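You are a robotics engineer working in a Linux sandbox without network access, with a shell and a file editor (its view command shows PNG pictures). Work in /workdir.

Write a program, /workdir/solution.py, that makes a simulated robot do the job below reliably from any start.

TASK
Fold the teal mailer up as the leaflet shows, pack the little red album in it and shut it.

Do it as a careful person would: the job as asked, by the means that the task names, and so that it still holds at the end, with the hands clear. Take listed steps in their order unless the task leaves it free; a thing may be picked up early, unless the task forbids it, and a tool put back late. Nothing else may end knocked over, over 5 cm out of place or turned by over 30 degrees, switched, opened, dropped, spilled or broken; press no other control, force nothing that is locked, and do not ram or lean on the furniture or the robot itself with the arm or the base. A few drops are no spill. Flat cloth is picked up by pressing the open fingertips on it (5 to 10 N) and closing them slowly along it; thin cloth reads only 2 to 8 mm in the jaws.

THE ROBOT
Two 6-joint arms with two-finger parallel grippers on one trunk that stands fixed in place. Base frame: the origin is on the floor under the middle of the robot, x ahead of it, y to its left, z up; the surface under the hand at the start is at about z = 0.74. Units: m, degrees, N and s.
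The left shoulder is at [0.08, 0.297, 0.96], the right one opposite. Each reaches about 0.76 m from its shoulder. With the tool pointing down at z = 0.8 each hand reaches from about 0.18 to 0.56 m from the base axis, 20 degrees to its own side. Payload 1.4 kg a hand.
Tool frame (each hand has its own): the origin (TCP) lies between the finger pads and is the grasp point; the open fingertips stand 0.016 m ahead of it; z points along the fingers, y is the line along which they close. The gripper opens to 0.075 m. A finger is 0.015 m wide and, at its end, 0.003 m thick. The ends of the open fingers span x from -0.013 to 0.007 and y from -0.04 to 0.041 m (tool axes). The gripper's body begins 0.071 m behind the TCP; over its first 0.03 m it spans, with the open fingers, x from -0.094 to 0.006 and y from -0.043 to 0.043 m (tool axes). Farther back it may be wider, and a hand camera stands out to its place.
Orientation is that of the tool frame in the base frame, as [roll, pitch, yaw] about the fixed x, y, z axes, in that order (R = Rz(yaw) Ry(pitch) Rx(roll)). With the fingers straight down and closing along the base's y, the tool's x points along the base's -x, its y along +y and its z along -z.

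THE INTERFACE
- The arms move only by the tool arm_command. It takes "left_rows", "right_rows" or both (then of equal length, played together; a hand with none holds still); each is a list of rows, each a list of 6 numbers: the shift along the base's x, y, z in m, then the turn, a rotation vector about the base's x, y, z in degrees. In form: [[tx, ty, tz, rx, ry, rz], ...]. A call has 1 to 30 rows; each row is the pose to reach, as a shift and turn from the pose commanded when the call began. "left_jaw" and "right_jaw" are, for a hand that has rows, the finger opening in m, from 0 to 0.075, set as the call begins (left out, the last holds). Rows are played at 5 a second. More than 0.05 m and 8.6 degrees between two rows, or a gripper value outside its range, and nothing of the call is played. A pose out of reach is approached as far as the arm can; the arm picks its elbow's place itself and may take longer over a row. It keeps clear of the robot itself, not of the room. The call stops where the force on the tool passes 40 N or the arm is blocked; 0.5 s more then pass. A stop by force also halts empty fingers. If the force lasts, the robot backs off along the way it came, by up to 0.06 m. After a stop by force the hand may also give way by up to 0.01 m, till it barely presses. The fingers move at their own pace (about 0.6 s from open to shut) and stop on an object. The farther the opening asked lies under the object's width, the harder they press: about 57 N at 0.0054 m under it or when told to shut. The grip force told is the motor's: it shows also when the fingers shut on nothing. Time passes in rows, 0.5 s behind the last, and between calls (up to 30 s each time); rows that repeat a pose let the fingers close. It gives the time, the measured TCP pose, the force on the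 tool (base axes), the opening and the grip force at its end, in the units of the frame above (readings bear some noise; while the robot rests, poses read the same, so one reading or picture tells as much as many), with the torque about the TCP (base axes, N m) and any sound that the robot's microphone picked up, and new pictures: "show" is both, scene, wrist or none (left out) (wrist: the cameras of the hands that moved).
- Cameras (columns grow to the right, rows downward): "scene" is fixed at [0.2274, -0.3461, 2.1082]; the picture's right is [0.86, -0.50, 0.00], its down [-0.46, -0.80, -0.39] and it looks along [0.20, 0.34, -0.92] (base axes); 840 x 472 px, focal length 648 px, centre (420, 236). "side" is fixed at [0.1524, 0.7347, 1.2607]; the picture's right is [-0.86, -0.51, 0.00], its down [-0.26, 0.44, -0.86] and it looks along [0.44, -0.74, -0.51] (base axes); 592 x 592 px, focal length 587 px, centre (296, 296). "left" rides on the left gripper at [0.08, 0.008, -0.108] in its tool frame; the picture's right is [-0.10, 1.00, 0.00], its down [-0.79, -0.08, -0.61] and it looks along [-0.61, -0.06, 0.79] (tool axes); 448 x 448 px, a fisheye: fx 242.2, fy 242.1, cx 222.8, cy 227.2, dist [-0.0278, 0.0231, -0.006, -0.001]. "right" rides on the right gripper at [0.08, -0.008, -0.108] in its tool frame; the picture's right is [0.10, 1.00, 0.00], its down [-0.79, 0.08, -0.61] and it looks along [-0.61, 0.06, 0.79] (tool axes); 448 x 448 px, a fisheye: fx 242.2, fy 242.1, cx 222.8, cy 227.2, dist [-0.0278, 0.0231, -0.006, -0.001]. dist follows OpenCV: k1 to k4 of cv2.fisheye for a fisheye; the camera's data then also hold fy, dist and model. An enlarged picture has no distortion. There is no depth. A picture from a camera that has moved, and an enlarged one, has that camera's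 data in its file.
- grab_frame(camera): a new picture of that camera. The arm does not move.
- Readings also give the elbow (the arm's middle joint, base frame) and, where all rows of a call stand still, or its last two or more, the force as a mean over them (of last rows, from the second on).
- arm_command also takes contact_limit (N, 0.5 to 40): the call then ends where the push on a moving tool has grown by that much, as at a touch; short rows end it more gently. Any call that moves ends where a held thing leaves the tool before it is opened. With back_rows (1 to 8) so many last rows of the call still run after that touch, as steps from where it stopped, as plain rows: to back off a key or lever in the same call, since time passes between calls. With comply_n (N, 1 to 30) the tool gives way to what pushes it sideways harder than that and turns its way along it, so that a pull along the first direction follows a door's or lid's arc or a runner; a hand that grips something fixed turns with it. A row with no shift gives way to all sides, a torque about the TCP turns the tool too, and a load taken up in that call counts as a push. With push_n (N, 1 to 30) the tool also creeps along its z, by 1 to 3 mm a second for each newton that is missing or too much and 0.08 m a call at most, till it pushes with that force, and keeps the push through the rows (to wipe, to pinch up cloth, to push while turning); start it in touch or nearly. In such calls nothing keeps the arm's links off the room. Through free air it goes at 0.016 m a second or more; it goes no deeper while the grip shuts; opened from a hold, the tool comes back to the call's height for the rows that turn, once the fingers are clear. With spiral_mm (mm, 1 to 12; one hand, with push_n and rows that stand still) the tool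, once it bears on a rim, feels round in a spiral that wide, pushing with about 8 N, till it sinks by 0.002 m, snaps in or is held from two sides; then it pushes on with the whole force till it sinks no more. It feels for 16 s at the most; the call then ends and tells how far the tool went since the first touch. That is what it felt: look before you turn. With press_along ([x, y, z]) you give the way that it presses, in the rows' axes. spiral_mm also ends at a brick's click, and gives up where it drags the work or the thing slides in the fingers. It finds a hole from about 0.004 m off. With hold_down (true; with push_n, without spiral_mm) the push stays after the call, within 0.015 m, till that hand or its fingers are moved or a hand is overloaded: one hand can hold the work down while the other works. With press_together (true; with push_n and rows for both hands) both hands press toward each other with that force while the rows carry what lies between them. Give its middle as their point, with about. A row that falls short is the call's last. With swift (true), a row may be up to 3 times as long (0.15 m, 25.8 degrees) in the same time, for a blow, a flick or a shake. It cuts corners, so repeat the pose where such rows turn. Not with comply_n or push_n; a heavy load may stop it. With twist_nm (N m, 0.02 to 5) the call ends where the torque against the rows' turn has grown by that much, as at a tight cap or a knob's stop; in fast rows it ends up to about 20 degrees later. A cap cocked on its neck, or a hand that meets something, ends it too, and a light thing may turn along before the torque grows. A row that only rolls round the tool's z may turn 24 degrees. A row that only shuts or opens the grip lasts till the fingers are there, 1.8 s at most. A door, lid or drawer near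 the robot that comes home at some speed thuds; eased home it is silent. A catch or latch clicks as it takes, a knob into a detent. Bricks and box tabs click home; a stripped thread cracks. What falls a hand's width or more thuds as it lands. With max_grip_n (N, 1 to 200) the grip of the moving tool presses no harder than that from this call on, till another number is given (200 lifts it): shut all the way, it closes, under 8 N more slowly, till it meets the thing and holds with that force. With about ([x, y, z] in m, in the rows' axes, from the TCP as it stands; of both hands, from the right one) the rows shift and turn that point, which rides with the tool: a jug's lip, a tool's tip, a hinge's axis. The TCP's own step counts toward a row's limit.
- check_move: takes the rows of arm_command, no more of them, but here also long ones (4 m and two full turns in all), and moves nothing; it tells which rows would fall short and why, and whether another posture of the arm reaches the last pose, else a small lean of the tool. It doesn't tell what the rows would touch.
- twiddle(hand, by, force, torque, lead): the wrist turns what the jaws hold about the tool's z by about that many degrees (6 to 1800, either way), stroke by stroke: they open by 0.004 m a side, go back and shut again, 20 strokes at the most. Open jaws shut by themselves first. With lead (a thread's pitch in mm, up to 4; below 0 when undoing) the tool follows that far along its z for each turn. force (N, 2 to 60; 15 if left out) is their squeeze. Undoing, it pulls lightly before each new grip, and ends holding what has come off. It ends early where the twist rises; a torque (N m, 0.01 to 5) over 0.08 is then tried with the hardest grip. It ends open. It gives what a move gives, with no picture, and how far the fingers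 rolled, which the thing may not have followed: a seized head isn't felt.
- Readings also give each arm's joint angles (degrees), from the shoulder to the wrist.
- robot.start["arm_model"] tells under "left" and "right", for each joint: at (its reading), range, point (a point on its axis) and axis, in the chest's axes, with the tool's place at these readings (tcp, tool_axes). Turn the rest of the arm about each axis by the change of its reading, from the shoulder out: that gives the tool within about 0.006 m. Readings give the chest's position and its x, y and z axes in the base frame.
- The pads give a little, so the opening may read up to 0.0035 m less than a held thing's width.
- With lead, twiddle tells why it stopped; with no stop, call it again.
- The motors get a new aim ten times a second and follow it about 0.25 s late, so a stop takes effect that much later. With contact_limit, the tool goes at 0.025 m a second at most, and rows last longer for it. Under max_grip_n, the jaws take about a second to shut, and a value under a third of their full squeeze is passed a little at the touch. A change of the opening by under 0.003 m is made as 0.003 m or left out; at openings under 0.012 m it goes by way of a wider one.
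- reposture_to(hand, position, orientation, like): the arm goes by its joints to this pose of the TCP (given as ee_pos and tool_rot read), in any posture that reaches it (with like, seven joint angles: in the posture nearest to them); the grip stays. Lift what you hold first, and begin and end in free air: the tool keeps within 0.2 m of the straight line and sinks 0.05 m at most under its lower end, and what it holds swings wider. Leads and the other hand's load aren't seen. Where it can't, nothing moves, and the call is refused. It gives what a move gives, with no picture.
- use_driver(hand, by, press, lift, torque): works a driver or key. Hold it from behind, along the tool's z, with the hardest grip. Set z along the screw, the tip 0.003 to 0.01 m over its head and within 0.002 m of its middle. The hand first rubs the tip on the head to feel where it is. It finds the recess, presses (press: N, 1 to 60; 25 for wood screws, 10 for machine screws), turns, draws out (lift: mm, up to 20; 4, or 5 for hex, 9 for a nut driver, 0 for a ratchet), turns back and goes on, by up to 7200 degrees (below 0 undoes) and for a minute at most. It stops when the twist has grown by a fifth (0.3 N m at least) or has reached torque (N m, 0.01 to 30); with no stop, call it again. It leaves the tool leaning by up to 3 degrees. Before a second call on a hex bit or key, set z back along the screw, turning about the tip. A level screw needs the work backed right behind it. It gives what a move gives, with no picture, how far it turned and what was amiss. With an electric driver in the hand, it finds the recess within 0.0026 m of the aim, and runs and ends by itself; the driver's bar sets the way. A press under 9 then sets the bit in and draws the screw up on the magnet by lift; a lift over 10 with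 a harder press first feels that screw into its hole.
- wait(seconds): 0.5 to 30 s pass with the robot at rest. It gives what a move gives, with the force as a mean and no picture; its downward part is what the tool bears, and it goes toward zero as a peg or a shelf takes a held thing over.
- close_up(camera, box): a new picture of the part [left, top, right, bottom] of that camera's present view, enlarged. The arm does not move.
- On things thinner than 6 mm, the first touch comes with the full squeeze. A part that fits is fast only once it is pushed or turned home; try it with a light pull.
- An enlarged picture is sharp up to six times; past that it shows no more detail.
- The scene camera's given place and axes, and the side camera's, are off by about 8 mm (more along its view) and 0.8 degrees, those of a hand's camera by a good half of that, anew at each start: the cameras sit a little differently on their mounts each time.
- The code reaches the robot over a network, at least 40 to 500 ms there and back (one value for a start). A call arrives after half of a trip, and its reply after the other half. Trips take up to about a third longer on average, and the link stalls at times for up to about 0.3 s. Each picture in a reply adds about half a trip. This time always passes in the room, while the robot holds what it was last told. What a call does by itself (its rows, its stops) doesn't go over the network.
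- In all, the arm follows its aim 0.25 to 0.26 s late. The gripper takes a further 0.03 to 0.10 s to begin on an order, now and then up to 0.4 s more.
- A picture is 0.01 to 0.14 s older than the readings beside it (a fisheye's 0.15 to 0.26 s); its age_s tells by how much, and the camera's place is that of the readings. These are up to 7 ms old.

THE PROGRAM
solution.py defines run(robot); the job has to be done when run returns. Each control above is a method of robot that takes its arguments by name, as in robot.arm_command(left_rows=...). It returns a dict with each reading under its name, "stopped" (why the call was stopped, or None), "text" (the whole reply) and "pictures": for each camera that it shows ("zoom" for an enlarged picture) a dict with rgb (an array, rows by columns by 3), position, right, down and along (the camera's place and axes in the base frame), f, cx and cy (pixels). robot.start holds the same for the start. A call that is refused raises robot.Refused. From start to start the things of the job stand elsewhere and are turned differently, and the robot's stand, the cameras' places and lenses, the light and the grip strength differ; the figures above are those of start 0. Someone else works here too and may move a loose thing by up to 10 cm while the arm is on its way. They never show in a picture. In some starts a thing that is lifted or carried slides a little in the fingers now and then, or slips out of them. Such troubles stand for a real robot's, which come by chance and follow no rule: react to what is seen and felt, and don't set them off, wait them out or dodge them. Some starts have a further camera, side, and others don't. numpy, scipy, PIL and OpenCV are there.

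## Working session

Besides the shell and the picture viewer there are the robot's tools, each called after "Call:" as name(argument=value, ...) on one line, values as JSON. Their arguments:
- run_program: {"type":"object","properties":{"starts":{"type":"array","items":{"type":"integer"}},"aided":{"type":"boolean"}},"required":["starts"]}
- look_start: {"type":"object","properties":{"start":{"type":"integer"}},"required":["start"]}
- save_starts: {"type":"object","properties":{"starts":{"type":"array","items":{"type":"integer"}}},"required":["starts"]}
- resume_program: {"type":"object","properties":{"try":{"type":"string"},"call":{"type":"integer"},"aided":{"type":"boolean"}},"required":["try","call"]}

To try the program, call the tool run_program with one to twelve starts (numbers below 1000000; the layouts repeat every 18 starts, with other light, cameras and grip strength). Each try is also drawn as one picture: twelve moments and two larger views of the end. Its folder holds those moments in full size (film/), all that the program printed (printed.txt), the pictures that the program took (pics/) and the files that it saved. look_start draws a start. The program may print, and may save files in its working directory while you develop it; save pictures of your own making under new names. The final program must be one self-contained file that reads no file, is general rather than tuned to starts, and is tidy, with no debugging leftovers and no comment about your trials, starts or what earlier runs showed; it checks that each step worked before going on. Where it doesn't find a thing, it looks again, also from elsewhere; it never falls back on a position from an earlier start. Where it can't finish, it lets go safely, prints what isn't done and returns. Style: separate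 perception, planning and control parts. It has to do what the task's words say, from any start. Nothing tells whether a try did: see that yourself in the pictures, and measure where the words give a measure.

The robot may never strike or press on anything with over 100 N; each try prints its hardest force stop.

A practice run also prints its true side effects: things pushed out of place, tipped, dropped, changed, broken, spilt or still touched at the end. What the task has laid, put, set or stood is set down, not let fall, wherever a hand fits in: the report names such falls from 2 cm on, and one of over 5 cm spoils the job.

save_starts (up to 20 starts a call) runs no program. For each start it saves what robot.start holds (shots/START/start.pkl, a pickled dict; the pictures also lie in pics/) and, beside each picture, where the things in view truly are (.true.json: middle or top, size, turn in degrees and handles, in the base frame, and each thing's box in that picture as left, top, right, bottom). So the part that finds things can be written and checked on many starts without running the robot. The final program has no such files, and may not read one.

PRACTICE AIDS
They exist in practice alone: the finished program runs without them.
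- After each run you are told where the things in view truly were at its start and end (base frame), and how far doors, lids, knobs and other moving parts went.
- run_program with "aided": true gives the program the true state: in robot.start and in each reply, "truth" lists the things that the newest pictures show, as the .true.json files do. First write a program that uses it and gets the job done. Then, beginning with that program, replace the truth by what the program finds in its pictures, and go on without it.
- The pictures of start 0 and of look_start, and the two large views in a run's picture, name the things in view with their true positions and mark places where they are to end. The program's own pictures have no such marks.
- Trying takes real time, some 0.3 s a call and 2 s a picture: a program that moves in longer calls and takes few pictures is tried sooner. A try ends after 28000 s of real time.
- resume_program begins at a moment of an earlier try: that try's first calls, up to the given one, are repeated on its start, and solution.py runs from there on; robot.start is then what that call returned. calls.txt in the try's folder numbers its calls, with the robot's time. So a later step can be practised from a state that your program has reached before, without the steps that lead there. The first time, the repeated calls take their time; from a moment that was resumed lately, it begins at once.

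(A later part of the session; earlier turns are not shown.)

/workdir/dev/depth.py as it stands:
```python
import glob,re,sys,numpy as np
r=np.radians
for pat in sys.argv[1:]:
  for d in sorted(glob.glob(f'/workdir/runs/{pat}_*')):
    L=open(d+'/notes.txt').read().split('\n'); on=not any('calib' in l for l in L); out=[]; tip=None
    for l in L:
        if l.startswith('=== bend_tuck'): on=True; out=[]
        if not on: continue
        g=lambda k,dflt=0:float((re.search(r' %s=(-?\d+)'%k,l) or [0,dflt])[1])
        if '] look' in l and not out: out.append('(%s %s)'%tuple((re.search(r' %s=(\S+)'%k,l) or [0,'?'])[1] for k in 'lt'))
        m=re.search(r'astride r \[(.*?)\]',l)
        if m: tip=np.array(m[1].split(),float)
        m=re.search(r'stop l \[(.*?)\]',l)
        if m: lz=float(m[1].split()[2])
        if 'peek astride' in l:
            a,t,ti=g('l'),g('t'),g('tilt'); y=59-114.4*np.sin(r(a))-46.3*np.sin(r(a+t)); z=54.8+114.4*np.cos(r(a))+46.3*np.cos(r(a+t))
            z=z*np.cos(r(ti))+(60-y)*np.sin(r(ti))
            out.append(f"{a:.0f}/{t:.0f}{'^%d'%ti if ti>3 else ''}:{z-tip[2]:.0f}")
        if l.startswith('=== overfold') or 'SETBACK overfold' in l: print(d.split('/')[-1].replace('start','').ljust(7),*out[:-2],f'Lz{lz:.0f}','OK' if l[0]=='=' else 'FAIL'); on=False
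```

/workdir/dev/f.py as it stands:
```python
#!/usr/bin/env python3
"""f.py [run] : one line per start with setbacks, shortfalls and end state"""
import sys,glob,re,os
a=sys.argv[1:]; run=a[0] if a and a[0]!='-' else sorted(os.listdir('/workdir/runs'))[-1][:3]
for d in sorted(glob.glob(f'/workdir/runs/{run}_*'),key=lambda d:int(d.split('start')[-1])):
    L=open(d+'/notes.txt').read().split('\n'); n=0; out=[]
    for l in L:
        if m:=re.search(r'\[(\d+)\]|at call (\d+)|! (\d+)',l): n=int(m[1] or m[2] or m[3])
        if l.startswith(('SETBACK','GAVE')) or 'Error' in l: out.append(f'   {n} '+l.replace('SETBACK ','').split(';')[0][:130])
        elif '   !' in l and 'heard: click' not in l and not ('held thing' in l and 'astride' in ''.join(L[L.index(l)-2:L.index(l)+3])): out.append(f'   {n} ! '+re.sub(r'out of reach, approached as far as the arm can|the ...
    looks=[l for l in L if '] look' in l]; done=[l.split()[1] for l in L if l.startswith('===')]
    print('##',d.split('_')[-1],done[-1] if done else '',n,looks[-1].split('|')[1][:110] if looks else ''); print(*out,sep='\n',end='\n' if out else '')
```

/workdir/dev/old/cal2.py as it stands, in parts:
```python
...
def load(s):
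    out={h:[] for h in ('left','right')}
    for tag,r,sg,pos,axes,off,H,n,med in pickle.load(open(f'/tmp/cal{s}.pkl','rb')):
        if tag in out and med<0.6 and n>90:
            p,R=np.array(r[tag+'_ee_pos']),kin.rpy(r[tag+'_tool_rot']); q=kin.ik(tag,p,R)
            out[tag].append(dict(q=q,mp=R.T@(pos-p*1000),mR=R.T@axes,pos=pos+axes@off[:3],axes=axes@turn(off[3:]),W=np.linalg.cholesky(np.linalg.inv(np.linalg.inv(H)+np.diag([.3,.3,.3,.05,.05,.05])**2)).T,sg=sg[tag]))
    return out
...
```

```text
truly, at the end (base frame, m): teal mailer middle [0.416, 0.017, 0.741], turned -47.0 degrees; little red album middle [0.422, 0.009, 0.754], turned -137.0 degrees; teal mailer inside top [0.419, 0.02, 0.743], turned -47.0 degrees; teal mailer left back ear middle [0.378, 0.105, 0.766], turned to 89.5 degrees (shut 90.0, open 0.0); teal mailer left wall top middle [0.354, 0.083, 0.794], turned to 91.0 degrees (shut 90.0, open 0.0); teal mailer left outer wall middle [0.352, 0.086, 0.768], turned to 89.5 degrees (shut 90.0, open 0.0); teal mailer left inner wall middle [0.357, 0.08, 0.768], turned to 88.3 degrees (shut 90.0, open 0.0); teal mailer left lid wing middle [0.36, 0.077, 0.773], turned to 88.8 degrees (shut 90.0, open 0.0); teal mailer left front ear middle [0.33, 0.06, 0.767], turned to 89.5 degrees (shut 90.0, open 0.0); teal mailer right front ear middle [0.453, -0.072, 0.767], turned to 89.5 degrees (shut 90.0, open 0.0); teal mailer front wall middle [0.372, -0.023, 0.768], turned to 89.5 degrees (shut 90.0, open 0.0); teal mailer tuck flap middle [0.374, -0.021, 0.767], turned to 88.1 degrees (shut 90.0, open 0.0); teal mailer right wall top middle [0.477, -0.049, 0.795], turned to 89.7 degrees (shut 90.0, open 0.0); teal mailer back wall middle [0.459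, 0.057, 0.768], turned to 91.0 degrees (shut 90.0, open 0.0); teal mailer right outer wall middle [0.479, -0.052, 0.768], turned to 89.5 degrees (shut 90.0, open 0.0); teal mailer right lid wing middle [0.472, -0.044, 0.773], turned to 88.8 degrees (shut 90.0, open 0.0)
truly, parts that move: teal mailer left outer wall turns from 90 (shut) to 0 (open) degrees: -0 at the start, -0.6 to 90.6 on the way, 89.5 at the end; teal mailer left wall top turns from 90 (shut) to 0 (open) degrees: 0 at the start, 0 to 93.9 on the way, 91 at the end; teal mailer left inner wall turns from 90 (shut) to 0 (open) degrees: 0 at the start, -1.2 to 111.7 on the way, 88.3 at the end; teal mailer right inner wall turns from 90 (shut) to 0 (open) degrees: 0 at the start, 0 to 110.1 on the way, 89.5 at the end; teal mailer left front ear turns from 90 (shut) to 0 (open) degrees: -0 at the start, -13.1 to 148.1 on the way, 89.5 at the end; teal mailer right front ear turns from 90 (shut) to 0 (open) degrees: -0 at the start, -13.1 to 138.5 on the way, 89.5 at the end; teal mailer right wall top turns from 90 (shut) to 0 (open) degrees: 0 at the start, -0.4 to 99.6 on the way, 89.7 at the end; teal mailer left back ear turns from 90 (shut) to 0 (open) degrees: 0 at the start, -9.2 to 159.7 on the way, 89.5 at the end

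start 103: the program ran to its end; ended at 1007 s after 664 calls; force stops 1, the hardest at 40 N; side effects: none; picture: runs/122_start103/film.png
truly, at the start (base frame, m): teal mailer middle [0.361, 0.214, 0.741], turned -78.0 degrees; little red album middle [0.497, -0.177, 0.751], turned -78.0 degrees; teal mailer inside top [0.365, 0.214, 0.743], turned -78.0 degrees; teal mailer left front ear middle [0.254, 0.309, 0.741], turned to -0.0 degrees (shut 90.0, open 0.0); teal mailer left outer wall middle [0.336, 0.331, 0.741], turned to -0.0 degrees (shut 90.0, open 0.0); teal mailer front wall middle [0.278, 0.196, 0.741], turned to 0.0 degrees (shut 90.0, open 0.0); teal mailer left wall top middle [0.33, 0.36, 0.741], turned to 0.0 degrees (shut 90.0, open 0.0); teal mailer left inner wall middle [0.323, 0.389, 0.741], turned to 0.0 degrees (shut 90.0, open 0.0); teal mailer left back ear middle [0.419, 0.345, 0.741], turned to 0.0 degrees (shut 90.0, open 0.0); teal mailer back wall middle [0.445, 0.232, 0.741], turned to -0.0 degrees (shut 90.0, open 0.0); teal mailer right front ear middle [0.303, 0.083, 0.741], turned to -0.0 degrees (shut 90.0, open 0.0); teal mailer right outer wall middle [0.386, 0.096, 0.741], turned to -0.0 degrees (shut 90.0, open 0.0); teal mailer right wall top middle [0.393, 0.067, 0.741], turned to 0.0 degrees (shut 90.0, open 0.0); teal mailer left lid wing middle [0.507, 0.349, 0.741], turned to 0.0 degrees (shut 90.0, open 0.0); teal mailer right back ear middle [0.468, 0.118, 0.741], turned to 0.0 degrees (shut 90.0, open 0.0); teal mailer lid middle [0.527, 0.249, 0.741], turned to -0.0 degrees (shut 90.0, open 0.0)
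truly, at the end (base frame, m): teal mailer middle [0.426, 0.018, 0.741], turned -50.0 degrees; little red album middle [0.434, 0.01, 0.754], turned 40.0 degrees; teal mailer inside top [0.429, 0.021, 0.743], turned -50.0 degrees; teal mailer left wall top middle [0.368, 0.088, 0.795], turned to 79.5 degrees (shut 90.0, open 0.0); teal mailer left back ear middle [0.394, 0.108, 0.766], turned to 89.5 degrees (shut 90.0, open 0.0); teal mailer left outer wall middle [0.366, 0.09, 0.768], turned to 89.6 degrees (shut 90.0, open 0.0); teal mailer left inner wall middle [0.371, 0.085, 0.77], turned to 99.6 degrees (shut 90.0, open 0.0); teal mailer left lid wing middle [0.373, 0.081, 0.773], turned to 88.8 degrees (shut 90.0, open 0.0); teal mailer left front ear middle [0.343, 0.066, 0.767], turned to 89.5 degrees (shut 90.0, open 0.0); teal mailer right front ear middle [0.457, -0.073, 0.767], turned to 89.5 degrees (shut 90.0, open 0.0); teal mailer front wall middle [0.38, -0.02, 0.768], turned to 89.4 degrees (shut 90.0, open 0.0); teal mailer tuck flap middle [0.382, -0.018, 0.767], turned to 88.2 degrees (shut 90.0, open 0.0); teal mailer right wall top middle [0.483, -0.052, 0.794], turned to 93.0 degrees (shut 90.0, open 0.0); teal mailer back wall middle [0.471, 0.055, 0.768], turned to 91.0 degrees (shut 90.0, open 0.0); teal mailer lid middle [0.426, 0.018, 0.792], turned to 91.3 degrees (shut 90.0, open 0.0); teal mailer right outer wall middle [0.485, -0.054, 0.768], turned to 89.5 degrees (shut 90.0, open 0.0)
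truly, parts that move: teal mailer left front ear turns from 90 (shut) to 0 (open) degrees: -0 at the start, -11.7 to 140.4 on the way, 89.5 at the end; teal mailer left outer wall turns from 90 (shut) to 0 (open) degrees: -0 at the start, -0.1 to 90.6 on the way, 89.6 at the end; teal mailer front wall turns from 90 (shut) to 0 (open) degrees: 0 at the start, 0 to 140.2 on the way, 89.4 at the end; teal mailer left wall top turns from 90 (shut) to 0 (open) degrees: 0 at the start, 0 to 89.3 on the way, 79.5 at the end; teal mailer left inner wall turns from 90 (shut) to 0 (open) degrees: 0 at the start, -0.6 to 113.5 on the way, 99.6 at the end; teal mailer left back ear turns from 90 (shut) to 0 (open) degrees: 0 at the start, -8.9 to 153.8 on the way, 89.5 at the end; teal mailer back wall turns from 90 (shut) to 0 (open) degrees: -0 at the start, -0 to 140.3 on the way, 91 at the end; teal mailer right front ear turns from 90 (shut) to 0 (open) degrees: -0 at the start, -11.7 to 142.5 on the way, 89.5 at the end

start 106: the program ran to its end; ended at 940 s after 609 calls; force stops 0; side effects: none; picture: runs/122_start106/film.png
truly, at the start (base frame, m): teal mailer middle [0.414, 0.163, 0.741], turned -96.0 degrees; little red album middle [0.651, -0.02, 0.751], turned 111.0 degrees; teal mailer inside top [0.418, 0.163, 0.743], turned -96.0 degrees; teal mailer left front ear middle [0.343, 0.288, 0.741], turned to -0.0 degrees (shut 90.0, open 0.0); teal mailer left outer wall middle [0.427, 0.283, 0.741], turned to -0.0 degrees (shut 90.0, open 0.0); teal mailer left wall top middle [0.431, 0.312, 0.741], turned to 0.0 degrees (shut 90.0, open 0.0); teal mailer front wall middle [0.329, 0.173, 0.741], turned to 0.0 degrees (shut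 90.0, open 0.0); teal mailer left inner wall middle [0.434, 0.342, 0.741], turned to 0.0 degrees (shut 90.0, open 0.0); teal mailer left back ear middle [0.511, 0.269, 0.741], turned to 0.0 degrees (shut 90.0, open 0.0); teal mailer back wall middle [0.499, 0.154, 0.741], turned to -0.0 degrees (shut 90.0, open 0.0); teal mailer right front ear middle [0.317, 0.058, 0.741], turned to -0.0 degrees (shut 90.0, open 0.0); teal mailer right outer wall middle [0.401, 0.044, 0.741], turned to -0.0 degrees (shut 90.0, open 0.0); teal mailer left lid wing middle [0.595, 0.245, 0.741], turned to 0.0 degrees (shut 90.0, open 0.0); teal mailer lid middle [0.582, 0.144, 0.741], turned to -0.0 degrees (shut 90.0, open 0.0); teal mailer right wall top middle [0.397, 0.015, 0.741], turned to 0.0 degrees (shut 90.0, open 0.0); teal mailer right back ear middle [0.485, 0.039, 0.741], turned to 0.0 degrees (shut 90.0, open 0.0)
truly, at the end (base frame, m): teal mailer middle [0.421, 0.018, 0.741], turned -49.0 degrees; little red album middle [0.424, 0.013, 0.754], turned -140.0 degrees; teal mailer inside top [0.424, 0.021, 0.743], turned -49.0 degrees; teal mailer left wall top middle [0.361, 0.086, 0.795], turned to 87.3 degrees (shut 90.0, open 0.0); teal mailer left back ear middle [0.386, 0.107, 0.766], turned to 89.5 degrees (shut 90.0, open 0.0); teal mailer left outer wall middle [0.359, 0.088, 0.768], turned to 89.5 degrees (shut 90.0, open 0.0); teal mailer left inner wall middle [0.364, 0.083, 0.769], turned to 91.9 degrees (shut 90.0, open 0.0); teal mailer left lid wing middle [0.366, 0.08, 0.773], turned to 88.8 degrees (shut 90.0, open 0.0); teal mailer left front ear middle [0.336, 0.064, 0.767], turned to 89.5 degrees (shut 90.0, open 0.0); teal mailer right front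 ear middle [0.455, -0.072, 0.767], turned to 89.5 degrees (shut 90.0, open 0.0); teal mailer front wall middle [0.376, -0.021, 0.768], turned to 89.6 degrees (shut 90.0, open 0.0); teal mailer tuck flap middle [0.378, -0.019, 0.767], turned to 88.0 degrees (shut 90.0, open 0.0); teal mailer back wall middle [0.465, 0.057, 0.768], turned to 90.9 degrees (shut 90.0, open 0.0); teal mailer right wall top middle [0.48, -0.05, 0.795], turned to 87.0 degrees (shut 90.0, open 0.0); teal mailer lid middle [0.421, 0.018, 0.792], turned to 91.5 degrees (shut 90.0, open 0.0); teal mailer right outer wall middle [0.482, -0.052, 0.768], turned to 89.5 degrees (shut 90.0, open 0.0)
truly, parts that move: teal mailer left front ear turns from 90 (shut) to 0 (open) degrees: -0 at the start, -10.7 to 143.5 on the way, 89.5 at the end; teal mailer left outer wall turns from 90 (shut) to 0 (open) degrees: -0 at the start, -0 to 90.5 on the way, 89.5 at the end; teal mailer left wall top turns from 90 (shut) to 0 (open) degrees: 0 at the start, 0 to 98.8 on the way, 87.3 at the end; teal mailer front wall turns from 90 (shut) to 0 (open) degrees: 0 at the start, 0 to 139.8 on the way, 89.6 at the end; teal mailer left inner wall turns from 90 (shut) to 0 (open) degrees: 0 at the start, -1.3 to 112.2 on the way, 91.9 at the end; teal mailer left back ear turns from 90 (shut) to 0 (open) degrees: 0 at the start, -10.5 to 149.4 on the way, 89.5 at the end; teal mailer back wall turns from 90 (shut) to 0 (open) degrees: -0 at the start, -0 to 141 on the way, 90.9 at the end; teal mailer right front ear turns from 90 (shut) to 0 (open) degrees: -0 at the start, -10.7 to 134.3 on the way, 89.5 at the end

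start 100: the program ran to its end; ended at 1203 s after 676 calls; force stops 0; side effects: none; picture: runs/122_start100/film.png
truly, at the start (base frame, m): teal mailer middle [0.318, 0.116, 0.741], turned -26.0 degrees; little red album middle [0.571, -0.074, 0.751], turned 17.0 degrees; teal mailer inside top [0.32, 0.12, 0.743], turned -26.0 degrees; teal mailer back wall middle [0.356, 0.193, 0.741], turned to -0.0 degrees (shut 90.0, open 0.0); teal mailer lid middle [0.394, 0.268, 0.741], turned to -0.0 degrees (shut 90.0, open 0.0); teal mailer left back ear middle [0.252, 0.243, 0.741], turned to 0.0 degrees (shut 90.0, open 0.0); teal mailer left lid wing middle [0.304, 0.314, 0.741], turned to 0.0 degrees (shut 90.0, open 0.0); teal mailer left outer wall middle [0.211, 0.17, 0.741], turned to -0.0 degrees (shut 90.0, open 0.0); teal mailer left wall top middle [0.184, 0.183, 0.741], turned to 0.0 degrees (shut 90.0, open 0.0); teal mailer tuck flap middle [0.429, 0.34, 0.741], turned to -0.0 degrees (shut 90.0, open 0.0); teal mailer right back ear middle [0.459, 0.14, 0.741], turned to 0.0 degrees (shut 90.0, open 0.0); teal mailer right lid wing middle [0.485, 0.224, 0.741], turned to 0.0 degrees (shut 90.0, open 0.0); teal mailer left inner wall middle [0.158, 0.196, 0.741], turned to 0.0 degrees (shut 90.0, open 0.0); teal mailer right outer wall middle [0.426, 0.063, 0.741], turned to -0.0 degrees (shut 90.0, open 0.0); teal mailer front wall middle [0.28, 0.04, 0.741], turned to 0.0 degrees (shut 90.0, open 0.0); teal mailer left front ear middle [0.177, 0.092, 0.741], turned to -0.0 degrees (shut 90.0, open 0.0)
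truly, at the end (base frame, m): teal mailer middle [0.422, 0.009, 0.741], turned -48.0 degrees; little red album middle [0.429, 0.003, 0.754], turned 43.0 degrees; teal mailer inside top [0.425, 0.011, 0.743], turned -48.0 degrees; teal mailer left wall top middle [0.362, 0.076, 0.795], turned to 85.7 degrees (shut 90.0, open 0.0); teal mailer left back ear middle [0.387, 0.098, 0.766], turned to 89.5 degrees (shut 90.0, open 0.0); teal mailer left outer wall middle [0.36, 0.079, 0.768], turned to 89.5 degrees (shut 90.0, open 0.0); teal mailer left inner wall middle [0.365, 0.073, 0.769], turned to 93.5 degrees (shut 90.0, open 0.0); teal mailer left lid wing middle [0.367, 0.07, 0.773], turned to 88.8 degrees (shut 90.0, open 0.0); teal mailer right front ear middle [0.457, -0.081, 0.767], turned to 89.5 degrees (shut 90.0, open 0.0); teal mailer front wall middle [0.378, -0.031, 0.768], turned to 89.6 degrees (shut 90.0, open 0.0); teal mailer tuck flap middle [0.38, -0.029, 0.767], turned to 88.0 degrees (shut 90.0, open 0.0); teal mailer right wall top middle [0.482, -0.059, 0.794], turned to 90.8 degrees (shut 90.0, open 0.0); teal mailer back wall middle [0.466, 0.048, 0.768], turned to 90.9 degrees (shut 90.0, open 0.0); teal mailer right outer wall middle [0.484, -0.061, 0.768], turned to 89.5 degrees (shut 90.0, open 0.0); teal mailer right lid wing middle [0.477, -0.053, 0.773], turned to 88.8 degrees (shut 90.0, open 0.0); teal mailer right inner wall middle [0.479, -0.056, 0.768], turned to 88.5 degrees (shut 90.0, open 0.0)
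truly, parts that move: teal mailer back wall turns from 90 (shut) to 0 (open) degrees: -0 at the start, -0 to 92.3 on the way, 90.9 at the end; teal mailer lid turns from 90 (shut) to 0 (open) degrees: -0 at the start, -0 to 91.5 on the way, 91.5 at the end; teal mailer left back ear turns from 90 (shut) to 0 (open) degrees: 0 at the start, -10.9 to 154.1 on the way, 89.5 at the end; teal mailer left lid wing turns from 90 (shut) to 0 (open) degrees: 0 at the start, -2.9 to 96.1 on the way, 88.8 at the end; teal mailer left outer wall turns from 90 (shut) to 0 (open) degrees: -0 at the start, -0 to 90.5 on the way, 89.5 at the end; teal mailer left wall top turns from 90 (shut) to 0 (open) degrees: 0 at the start, 0 to 96.7 on the way, 85.7 at the end; teal mailer tuck flap turns from 90 (shut) to 0 (open) degrees: -0 at the start, -16.6 to 137.4 on the way, 88 at the end; teal mailer right back ear turns from 90 (shut) to 0 (open) degrees: 0 at the start, -0.9 to 142.1 on the way, 89.5 at the end

start 111: the program ran to its end; ended at 1100 s after 772 calls; force stops 0; side effects: none; picture: runs/122_start111/film.png
truly, at the start (base frame, m): teal mailer middle [0.402, 0.168, 0.741], turned -118.0 degrees; little red album middle [0.428, -0.156, 0.751], turned 89.0 degrees; teal mailer inside top [0.405, 0.166, 0.743], turned -118.0 degrees; teal mailer right inner wall middle [0.316, 0.01, 0.741], turned to 0.0 degrees (shut 90.0, open 0.0); teal mailer right wall top middle [0.33, 0.036, 0.741], turned to 0.0 degrees (shut 90.0, open 0.0); teal mailer front wall middle [0.327, 0.208, 0.741], turned to 0.0 degrees (shut 90.0, open 0.0); teal mailer right back ear middle [0.42, 0.026, 0.741], turned to 0.0 degrees (shut 90.0, open 0.0);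 teal mailer right outer wall middle [0.344, 0.062, 0.741], turned to -0.0 degrees (shut 90.0, open 0.0); teal mailer left front ear middle [0.383, 0.31, 0.741], turned to -0.0 degrees (shut 90.0, open 0.0); teal mailer right front ear middle [0.272, 0.106, 0.741], turned to -0.0 degrees (shut 90.0, open 0.0); teal mailer right lid wing middle [0.504, -0.003, 0.741], turned to 0.0 degrees (shut 90.0, open 0.0); teal mailer left outer wall middle [0.459, 0.273, 0.741], turned to -0.0 degrees (shut 90.0, open 0.0); teal mailer left wall top middle [0.473, 0.3, 0.741], turned to 0.0 degrees (shut 90.0, open 0.0); teal mailer back wall middle [0.477, 0.127, 0.741], turned to -0.0 degrees (shut 90.0, open 0.0); teal mailer left inner wall middle [0.487, 0.325, 0.741], turned to 0.0 degrees (shut 90.0, open 0.0); teal mailer left back ear middle [0.531, 0.23, 0.741], turned to 0.0 degrees (shut 90.0, open 0.0)
truly, at the end (base frame, m): teal mailer middle [0.463, 0.054, 0.741], turned -36.0 degrees; little red album middle [0.474, 0.05, 0.754], turned -126.0 degrees; teal mailer inside top [0.465, 0.058, 0.743], turned -36.0 degrees; teal mailer left back ear middle [0.409, 0.133, 0.766], turned to 89.5 degrees (shut 90.0, open 0.0); teal mailer left wall top middle [0.39, 0.107, 0.795], turned to 87.5 degrees (shut 90.0, open 0.0); teal mailer left outer wall middle [0.387, 0.109, 0.768], turned to 89.5 degrees (shut 90.0, open 0.0); teal mailer left lid wing middle [0.393, 0.099, 0.792], turned to 88.2 degrees (shut 90.0, open 0.0); teal mailer left inner wall middle [0.393, 0.105, 0.769], turned to 91.7 degrees (shut 90.0, open 0.0); teal mailer left front ear middle [0.371, 0.08, 0.766], turned to 89.5 degrees (shut 90.0, open 0.0); teal mailer back wall middle [0.497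, 0.102, 0.768], turned to 91.1 degrees (shut 90.0, open 0.0); teal mailer lid middle [0.465, 0.056, 0.81], turned to 73.5 degrees (shut 90.0, open 0.0); teal mailer tuck flap middle [0.422, -0.002, 0.81], turned to 57.2 degrees (shut 90.0, open 0.0)
truly, parts that move: teal mailer right inner wall turns from 90 (shut) to 0 (open) degrees: 0 at the start, 0 to 109.2 on the way, 89.1 at the end; teal mailer right wall top turns from 90 (shut) to 0 (open) degrees: 0 at the start, 0 to 98.4 on the way, 90.1 at the end; teal mailer front wall turns from 90 (shut) to 0 (open) degrees: 0 at the start, 0 to 140.3 on the way, 90.7 at the end; teal mailer right back ear turns from 90 (shut) to 0 (open) degrees: 0 at the start, -1 to 149.1 on the way, 89.5 at the end; teal mailer right outer wall turns from 90 (shut) to 0 (open) degrees: -0 at the start, -1 to 90.5 on the way, 89.5 at the end; teal mailer left front ear turns from 90 (shut) to 0 (open) degrees: -0 at the start, -11.8 to 140.7 on the way, 89.5 at the end; teal mailer right front ear turns from 90 (shut) to 0 (open) degrees: -0 at the start, -11.8 to 136.2 on the way, 89.5 at the end; teal mailer right lid wing turns from 90 (shut) to 0 (open) degrees: 0 at the start, -0.3 to 94.9 on the way, 88.2 at the end
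```

```bash
cd /workdir; python dev/f.py 122 | cut -c1-220; python dev/depth.py 122; for s in 114 103; do grep -B3 -A1 "   ! .*force" runs/122_start$s/notes.txt | cut -c1-200; done; grep -h "seat l" runs/122_start{103,114}/notes.txt -A1 | cut -c1-120
```

```text
## start100 press_lid 676  dxy=[0 1] dyaw=-0 tilt=0 b=91 lw=89 lt=86(+4) t=88 rw=89 li=94(-4) f=90
   579 bend_tuck the tuck flap's crease did not give
## start103 press_lid 664  dxy=[-1  2] dyaw=-1 tilt=0 f=89 lt=80(+10) li=100(-10) b=91 rt=93(-3) lw=89 l=91 t=88
   138 ! stopped in row 3 (right hand): the force on the tool passed its limit at 40 N 
   138 take_front_wall stopped in row 3 (right hand): the force on the tool passed its limit at 40 N (the readings are from after the sto
## start106 press_lid 609  dxy=[1 2] dyaw=0 tilt=0 f=90 b=91 lw=89(-3) l=92(-3) rt=87(+3) t=88(+3)
## start111 recover 765  dxy=[2 3] dyaw=1 tilt=0 f=91(+5) rw=88(+4) b=91 l=74 lw=88 t=57
   564 overfold_tuck the tuck flap did not stay folded
   625 overfold_tuck the tuck flap did not stay folded
   671 overfold_tuck the tuck flap did not stay folded
   720 overfold_tuck the tuck flap did not stay folded
   765 overfold_tuck the tuck flap did not stay folded
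   765 GAVE UP the tuck flap did not stay folded at call 765
## start112 press_lid 612  dxy=[1 2] dyaw=1 tilt=0 lt=85(+5) li=94(-4) b=91 lw=89(-3) f=90 l=91(-3) t=88
## start113 press_lid 642  dxy=[1 2] dyaw=1 tilt=0 b=91 lw=89(-4) f=90 l=91(+3) t=88
## start114 recover 554  dxy=[1 0] dyaw=-0 tilt=0 lt=81(+9) li=98(-8) f=89 b=89 lw=1(+6) rt=85(+5) t=1(+6) rw=1(+4)
   427 ! stopped in row 8 (right hand): was blocked (hand on something outside)
   427 pack_album stopped in row 8 (right hand): the arm was blocked (hand on something outside)
   444 ! stopped in row 8 (right hand): was blocked (hand on something outside)
   444 pack_album stopped in row 8 (right hand): the arm was blocked (hand on something outside)
   462 ! stopped in row 4 (right hand): the force on the tool passed its limit at 40 N 
   462 pack_album stopped in row 4 (right hand): the force on the tool passed its limit at 40 N (the readings are from after the stop)
   521 pack_album the album could not be slid
   554 ! stopped in row 5 (right hand): the force on the tool passed its limit at 40 N 
   554 pack_album stopped in row 5 (right hand): the force on the tool passed its limit at 40 N (the readings are from after the stop)
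   554 GAVE UP stopped in row 5 (right hand): the force on the tool passed its limit at 40 N (the readings are from after the stop)
## start115 press_lid 631  dxy=[0 1] dyaw=1 tilt=0 f=90 b=91 lt=86(+4) li=93(-3) l=91 lw=89 t=88(+12)
## start116 press_lid 612  dxy=[1 2] dyaw=-0 tilt=0 f=90 b=91 lw=89(-6) l=92 t=88
## start117 press_lid 614  dxy=[-2  1] dyaw=-0 tilt=0 f=90 b=91 lw=89 rw=89 t=88
122_103 (78 28) 70/48:11 69/60:12 63/82^6:17 56/104:17 50/121:20 45/136:23 45/135:24 Lz48 OK
122_106 (74 27) 72/44:10 70/64^4:11 64/86^4:11 56/108:11 53/120:14 50/137:16 50/138:17 Lz48 OK
122_111 (74 28) 73/46^5:14 73/59^7:11 72/68^8:10 65/93^9:15 66/97^13:9 66/97^11:7 66/97^10:6 Lz53 FAIL
122_111 (74 57) 80/81:-12 73/90:-14 72/92:-10 73/91:-13 78/86:-22 78/85:-21 Lz43 FAIL
122_112 (73 29) 69/48:14 71/58^4:12 66/78^4:11 59/103:13 52/120:14 47/136:20 47/136:20 Lz47 OK
122_113 (74 27) 69/42:10 69/56:12 68/64:12 63/86^5:12 54/102:17 49/115:20 41/131:25 41/130:26 Lz49 OK
122_115 (74 28(+6)) 70/43:13 70/52:9 69/58:12 64/76:11 58/98:13 51/117:14 52/138:16 53/138:15 Lz45 OK
122_116 (74 30) 64/49:21 62/61:19 58/77:17 51/97:23 43/113:26 33/124:34 34/121:35 Lz51 OK
122_117 (74(-4) 32(+5)) 67/57:5 66/74:5 61/90:7 58/109:7 56/124:8 55/138:12 55/140:14 Lz50 OK
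=== recover done at call 451
  [453] album (array([734., -99., 751.]), 19) (array([-0.6,  1.3]), 0)
  [459] album (array([736., -98., 751.]), 17) (array([0.9, 2.1]), -2)
   ! 462 ['stopped in row 4 (right hand): the force on the tool passed its limit at 40 N (the readings are from after the stop); the commanded pose is now the me']
SETBACK pack_album stopped in row 4 (right hand): the force on the tool passed its limit at 40 N (the readings are from after the stop); the commanded pose is now the measured one
--
  [543] album None 
  [546] album (array([ 743., -101.,  751.]), 18) (array([ 8.1, -0.8]), -1)
  [551] album (array([ 728., -106.,  751.]), -107) (array([-7.1, -5.9]), 54)
   ! 554 ['stopped in row 5 (right hand): the force on the tool passed its limit at 40 N (the readings are from after the stop); the commanded pose is now the me']
SETBACK pack_album stopped in row 5 (right hand): the force on the tool passed its limit at 40 N (the readings are from after the stop); the commanded pose is now the measured one
  [123] look [382  74] -80 z-0 p-0 r-0 n737 b4 | dxy=[0 1] dyaw=-1 tilt=0
  [136] look [382  74] -80 z0 p-0 r-0 n798 b2 | dxy=[0 1] dyaw=-1 tilt=0 lt=12
   flap 14.849940707538282
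   ! 138 ['stopped in row 3 (right hand): the force on the tool passed its limit at 40 N (the readings are from after the stop); the commanded pose is now the me']
SETBACK take_front_wall stopped in row 3 (right hand): the force on the tool passed its limit at 40 N (the readings are from after the stop); the commanded pose is now the measured one
  [307] seat l [-85 -13  54] e=[ 3 -2 -2] F=[ 0  1 14] w=0.0
  [308] peek seat:  f=85 lt=80 li=99 b=88
  [312] seat l [-83 -14  53] e=[ 2 -3 -4] F=[ 0  1 14] w=0.0
  [313] peek seat:  f=85 lt=80 li=99 b=88
  [316] seat l [-87 -14  54] e=[ 3 -3 -2] F=[ 1  1 14] w=0.0
  [317] peek seat:  f=85 lt=81 li=98 b=88
--
  [286] seat l [-88 -15  55] e=[ 0 -2 -2] F=[-1 -1 15] w=0.0
  [287] peek seat:  lo=90 lt=81 lfe=90 li=98 lbe=90 f=86 b=88
  [292] seat l [-85 -18  53] e=[ 0 -5 -4] F=[ 0  1 13] w=0.0
  [293] peek seat:  lo=90 lt=82 lfe=90 li=97 lbe=90 f=87 b=88
  [299] seat l [-92 -16  55] e=[-2 -3 -3] F=[ 0  0 15] w=0.0
  [300] peek seat:  lo=90 lt=82 lfe=90 li=97 lbe=90 f=87 b=88
```

```bash
cd /workdir; grep -n "album\|travel right" runs/122_start114/notes.txt | cut -c1-130 | head -24; awk '$1>=130 && $1<=140' runs/122_start103/calls.txt | cut -c1-150; sed -n '/=== lay_out/,/=== take_front/p' runs/122_start103/notes.txt | cut -c1-130; grep -n "def least_lean" -A12 src/e_plan.py; grep -n "def freedom" -A8 src/e_plan.py;  grep -n "def margin" -A8 src/c_arm.py; grep -n "def wrist_points" -A14 src/c_arm.py
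```

```text
4:  [67] album (array([ 735., -100.,  751.]), 19) (array([0.1, 0.6]), 0)
7:  [83] album (array([734., -99., 751.]), 19) (array([-0.8,  1.7]), 0)
97:  [419] album (array([734., -99., 751.]), 19) (array([-0.6,  1.5]), 0)
98:  [425] album (array([ 731., -103.,  751.]), -104) (array([-3.8, -2.8]), 57)
100:SETBACK pack_album stopped in row 8 (right hand): the arm was blocked (hand on something outside); the commanded pose is now t
103:  [436] album (array([734., -99., 751.]), 19) (array([-0.7,  1.3]), 0)
104:  [442] album (array([ 729., -105.,  751.]), -109) (array([-5.6, -4.5]), 52)
106:SETBACK pack_album stopped in row 8 (right hand): the arm was blocked (hand on something outside); the commanded pose is now t
109:  [453] album (array([734., -99., 751.]), 19) (array([-0.6,  1.3]), 0)
110:  [459] album (array([736., -98., 751.]), 17) (array([0.9, 2.1]), -2)
112:SETBACK pack_album stopped in row 4 (right hand): the force on the tool passed its limit at 40 N (the readings are from after 
115:  [471] album (array([ 735., -100.,  751.]), 19) (array([-0.4,  1. ]), 0)
116:  [477] album (array([ 732., -105.,  751.]), -109) (array([-3.1, -4.2]), 52)
117:  [484] album None 
118:  [487] album (array([ 743., -102.,  751.]), 18) (array([ 8.3, -1.5]), -1)
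119:  [492] album (array([ 729., -106.,  751.]), -108) (array([-6.1, -5. ]), 53)
120:  [499] album None 
121:  [502] album (array([ 743., -100.,  751.]), 19) (array([7.8, 0.5]), 0)
122:  [506] album (array([ 729., -104.,  751.]), -107) (array([-5.7, -3.4]), 54)
123:  [513] album None 
124:  [516] album (array([ 742., -100.,  751.]), 16) (array([7.5, 0.1]), -3)
125:  [521] album (array([722., -96., 751.]), -33) (array([-13.1,   4.2]), -52)
126:SETBACK pack_album the album could not be slid
129:  [530] album (array([734., -99., 751.]), 19) (array([-0.5,  1.7]), 0)
130 236.9 s arm_command
131 239.9 s arm_command
132 242.0 s arm_command
133 242.1 s close_up
134 242.4 s close_up
135 242.7 s grab_frame
136 242.9 s grab_frame
137 246.6 s arm_command
138 247.7 s arm_command
139 249.4 s arm_command
140 250.9 s arm_command
=== lay_out done at call 109
  [117] look [382  74] -80 z0 p-0 r-0 n839 b5 | dxy=[0 1] dyaw=-1 tilt=0
  [123] look [382  74] -80 z-0 p-0 r-0 n737 b4 | dxy=[0 1] dyaw=-1 tilt=0
  [136] look [382  74] -80 z0 p-0 r-0 n798 b2 | dxy=[0 1] dyaw=-1 tilt=0 lt=12
   flap 14.849940707538282
   ! 138 ['stopped in row 3 (right hand): the force on the tool passed its limit at 40 N (the readings are from after the stop); t
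SETBACK take_front_wall stopped in row 3 (right hand): the force on the tool passed its limit at 40 N (the readings are from after
  [148] look [382  73] -80 z-0 p0 r-0 n861 b2 | dxy=[0 0] dyaw=0 tilt=0 lt=14(-6) li=1(+8) ro=0(+5) ri=0(-7)
=== recover done at call 148
  [152] look [382  73] -80 z-0 p0 r-0 n598 b2 | dxy=[0 1] dyaw=0 tilt=0 lt=14
  [153] album (array([ 613., -177.,  751.]), -82) (array([0.6, 1.6]), 0)
=== lay_out done at call 153
  [162] look [382  59] -80 z60 p-18 r3 n826 b2 | dxy=[-1  1] dyaw=0 tilt=18 lo=5 lt=21 li=6(-4) b=5
  [171] look [394  66] -80 z1 p-0 r1 n759 b3 | dxy=[-1  0] dyaw=-1 tilt=1 f=52 lt=14(+3)
   grips r:38,-92,123
=== take_front_wall done at call 171
155:def least_lean(hand, points):
156-    """The smallest lean with which the fingertips reach all the points."""
157-    return max(range(10, 80, 5), key=lambda lean: min(10, *(margin(hand, reach_out(hand, p, lean)) for p in points)))
113:def freedom(hand, pose, opening=0.0, other_hand=None):
114-    """Millimetres of room toward the robot's body and its joint limits."""
115-    room = 4 * margin(hand, pose)
116-    if room > 0:
117-        points = hand_points(pose, opening)
118-        room = min(room, trunk_gap(points))
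119-        if other_hand is not None:
120-            room = min(room, cKDTree(other_hand).query(points)[0].min() - 15)
121-    return room
44:def margin(hand, pose):
45-    """Degrees from the nearest joint limit."""
46-    q = joints(hand, pose)
47-    return min((q - LIMITS[:, 0]).min(), (LIMITS[:, 1] - q).min())
48-
49-
50-class ArmErrors:
51-    """How an arm differs from its readings: joint zeros, shift and tilt of its foot, seat of its camera."""
52-
103:def wrist_points(hand, pose):
104-    _, points, axes = linkage(hand, joints(hand, pose))
105-    return np.vstack([tube(points[4] + 20 * axes[4], points[4] + 85 * axes[4], 32),
106-                      tube(points[3] + 40 * axes[4], points[4] + 40 * axes[4], 35),
107-                      tube(points[3] - 35 * axes[3], points[3] + 35 * axes[3], 35), tube(points[2], points[3], 35, 25)])
108-
109-
110-def trunk_gap(points):
111-    """Least distance to the plate that carries the arms."""
112-    outside = np.maximum(np.maximum(vec(-100, -390, 850) - points, points - vec(135, 390, 895)), 0)
113-    return np.linalg.norm(outside, axis=1).min()
```

```bash
cd /workdir; python - <<'EOF'
import pickle,json,glob
for s in range(18):
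    f=glob.glob(f'/workdir/shots/{s}/**/*scene*.true.json',recursive=True)
    T=json.load(open(f[0])); T=T if isinstance(T,list) else T.get('things',T)
    a=[t for t in T if 'album' in t['name']]; m=[t for t in T if t['name']=='teal mailer']
    print(s,a and [round(1000*x) for x in a[0]['centre'][:2]],m and [round(1000*x) for x in m[0]['centre'][:2]],m and m[0]['yaw'],end=' | ')
EOF
ls runs | grep "start6$" | tr '\n' ' '; ls runs/122_start114/film | tr '\n' ' '
```

```text
0 [526, -137] [379, 133] -105.0 | 1 [543, -35] [286, 99] -66.0 | 2 [642, -91] [348, 107] -29.0 | 3 [428, -156] [402, 168] -118.0 | 4 [632, -110] [316, 151] -67.0 | 5 [686, -102] [384, 166] -28.0 | 6 [742, -103] [409, 111] -58.0 | 7 [427, -145] [348, 140] -110.0 | 8 [653, -64] [469, 113] -73.0 | 9 [377, -146] [330, 177] -89.0 | 10 [571, -74] [318, 116] -26.0 | 11 [438, -213] [435, 196] -66.0 | 12 [630, -173] [403, -2] -78.0 | 13 [497, -177] [361, 214] -78.0 | 14 [632, -148] [430, 47] -79.0 | 15 [551, -60] [268, 124] -29.0 | 16 [651, -20] [414, 163] -96.0 | 17 [368, -132] [338, 124] -61.0 | 082_start6 083_start6 087_start6 00_0s.png 01_46s.png 02_76s.png 03_125s.png 04_183s.png 05_237s.png 06_337s.png 07_430s.png 08_593s.png 09_805s.png 10_858s.png 11_929s.png 
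```

```bash
cd /workdir && wc -l src/*.py && cat dev/build.py && cat src/j_run.py
```

```text
   77 src/a_math.py
  146 src/b_mailer.py
  113 src/c_arm.py
  331 src/d_see.py
  157 src/e_plan.py
  185 src/f_control.py
  229 src/g_job.py
  347 src/h_fold.py
  332 src/i_shut.py
   61 src/j_run.py
 1978 total
#!/usr/bin/env python3
"""build.py [out] : one self-contained file from src/"""
import re,sys,ast
HEAD='''"""Folds a mailer box from its flat blank, packs an album in it and shuts it.

Lengths are in millimetres, angles in degrees and forces in newtons.

The parts, each of which uses only those before it:
    models       the mailer, the album and the arms
    perception   finds the things, the crease angles and the arms' errors in pictures
    planning     poses, grips and ways
    control      moves the arms and takes pictures
    the job      its steps, each with its check, and the retries
"""
'''
PARTS=[('a_math',None),('b_mailer','Models'),('c_arm',None),('d_see','Perception'),('e_plan','Planning'),('f_control','Control'),('g_job','The job: getting ready'),('h_fold','The job: folding the walls'),('i_shut','The job: packing and shutting'),('j_run','The job: order of the steps')]
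DEBUG=re.compile(r'\s*(say|note|mark|peek|grips|seen)\(')
out=HEAD
for name,title in PARTS:
    L=[l for l in open(f'/workdir/src/{name}.py').read().split('\n') if not re.match(r'from [a-j]_\w+ import \*',l) and not DEBUG.match(l)]
    body='\n'.join(L).strip('\n')
    if title: out+='\n\n# '+'-'*100+f'\n# {title}\n# '+'-'*100+'\n\n'+('\n' if body.startswith(('def','class')) else '')
    elif name=='a_math': out+='\n'
    else: out+='\n\n'
    out+=body+'\n'
tree=ast.parse(out)
assert not re.search(r'(?<![\w.])(say|note|mark|peek|grips|seen)\(',out)
open(sys.argv[1] if len(sys.argv)>1 else '/workdir/solution.py','w').write(out)
names=[n.name for n in ast.walk(tree) if isinstance(n,(ast.FunctionDef,ast.ClassDef))]+[t.id for n in tree.body if isinstance(n,ast.Assign) for x in n.targets for t in ast.walk(x) if isinstance(t,ast.Name)]
print(out.count('\n'),'lines; longest',max(map(len,out.split('\n'))),'; unused:',[n for n in names if len(re.findall(rf'\b{n}\b',out))<2 and not n.startswith('__') and n!='run'])
from i_shut import *

STAGES = [
    ("measure the arms", calibrate),
    ("lay the blank out", lay_out, take_front_wall),
    ("crease the back wall", hold_front_wall, crease_back_wall),
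    ("fold the front wall", hold_front_wall, fold_front_wall),
    ("fold the back wall", hold_front_wall, fold_back_wall),
    ("fold the left side", hold_front_wall, fold_left_ears, fold_left_wall),
    ("change hands", hold_left_wall),
    ("fold the right side", hold_left_wall, fold_right_ears, fold_right_wall),
    ("pack the album", set_mailer_aside, pack_album),
    ("fold the lid's wings in", fold_wings, lower_lid),
    ("tuck the lid in", bend_tuck, overfold_tuck, enter_tuck, press_lid),
]
ATTEMPTS = 5


def recover(bench, before, holders):
    """Take the hands away, but for one that held the mailer before and still does, and see how things stand."""
    for hand in HANDS:
        if hand not in holders or hand not in bench.grips or bench.hands[hand].opening < 1.2:
            bench.withdraw(hand)
    if before is None:
        return
    expected = bench.box
    if bench.grips:
        bench.carry([before.level()], pressing(2))
    bench.box = bench.box.level().but({name: expected[name] for name in HINGES})
    loose = [name for name in HINGES if name not in bench.locked]
    bench.look(unless=[{name: before[name] for name in loose}], x=20, y=20, yaw=10, **dict.fromkeys(loose, 10))


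def carry_out(bench, steps):
    before, holders = bench.box, set(bench.grips)
    for bench.attempt in range(ATTEMPTS):
        try:
            if bench.attempt:
                recover(bench, before, holders)
                mark('recover')
            for step in steps:
                step(bench)
                mark(step.__name__)
            return
        except Setback as setback:
            note('SETBACK', step.__name__, setback)
            if bench.attempt == ATTEMPTS - 1:
                raise


def run(robot):
    bench = Bench(robot)
    for index, (_, *steps) in enumerate(STAGES):
        try:
            carry_out(bench, steps)
        except Setback as setback:
            print(f"Not done, because {setback}:", "; ".join(goal for goal, *_ in STAGES[index:]))
            break
    for hand in HANDS:
        with suppress(Setback):
            bench.withdraw(hand)
```

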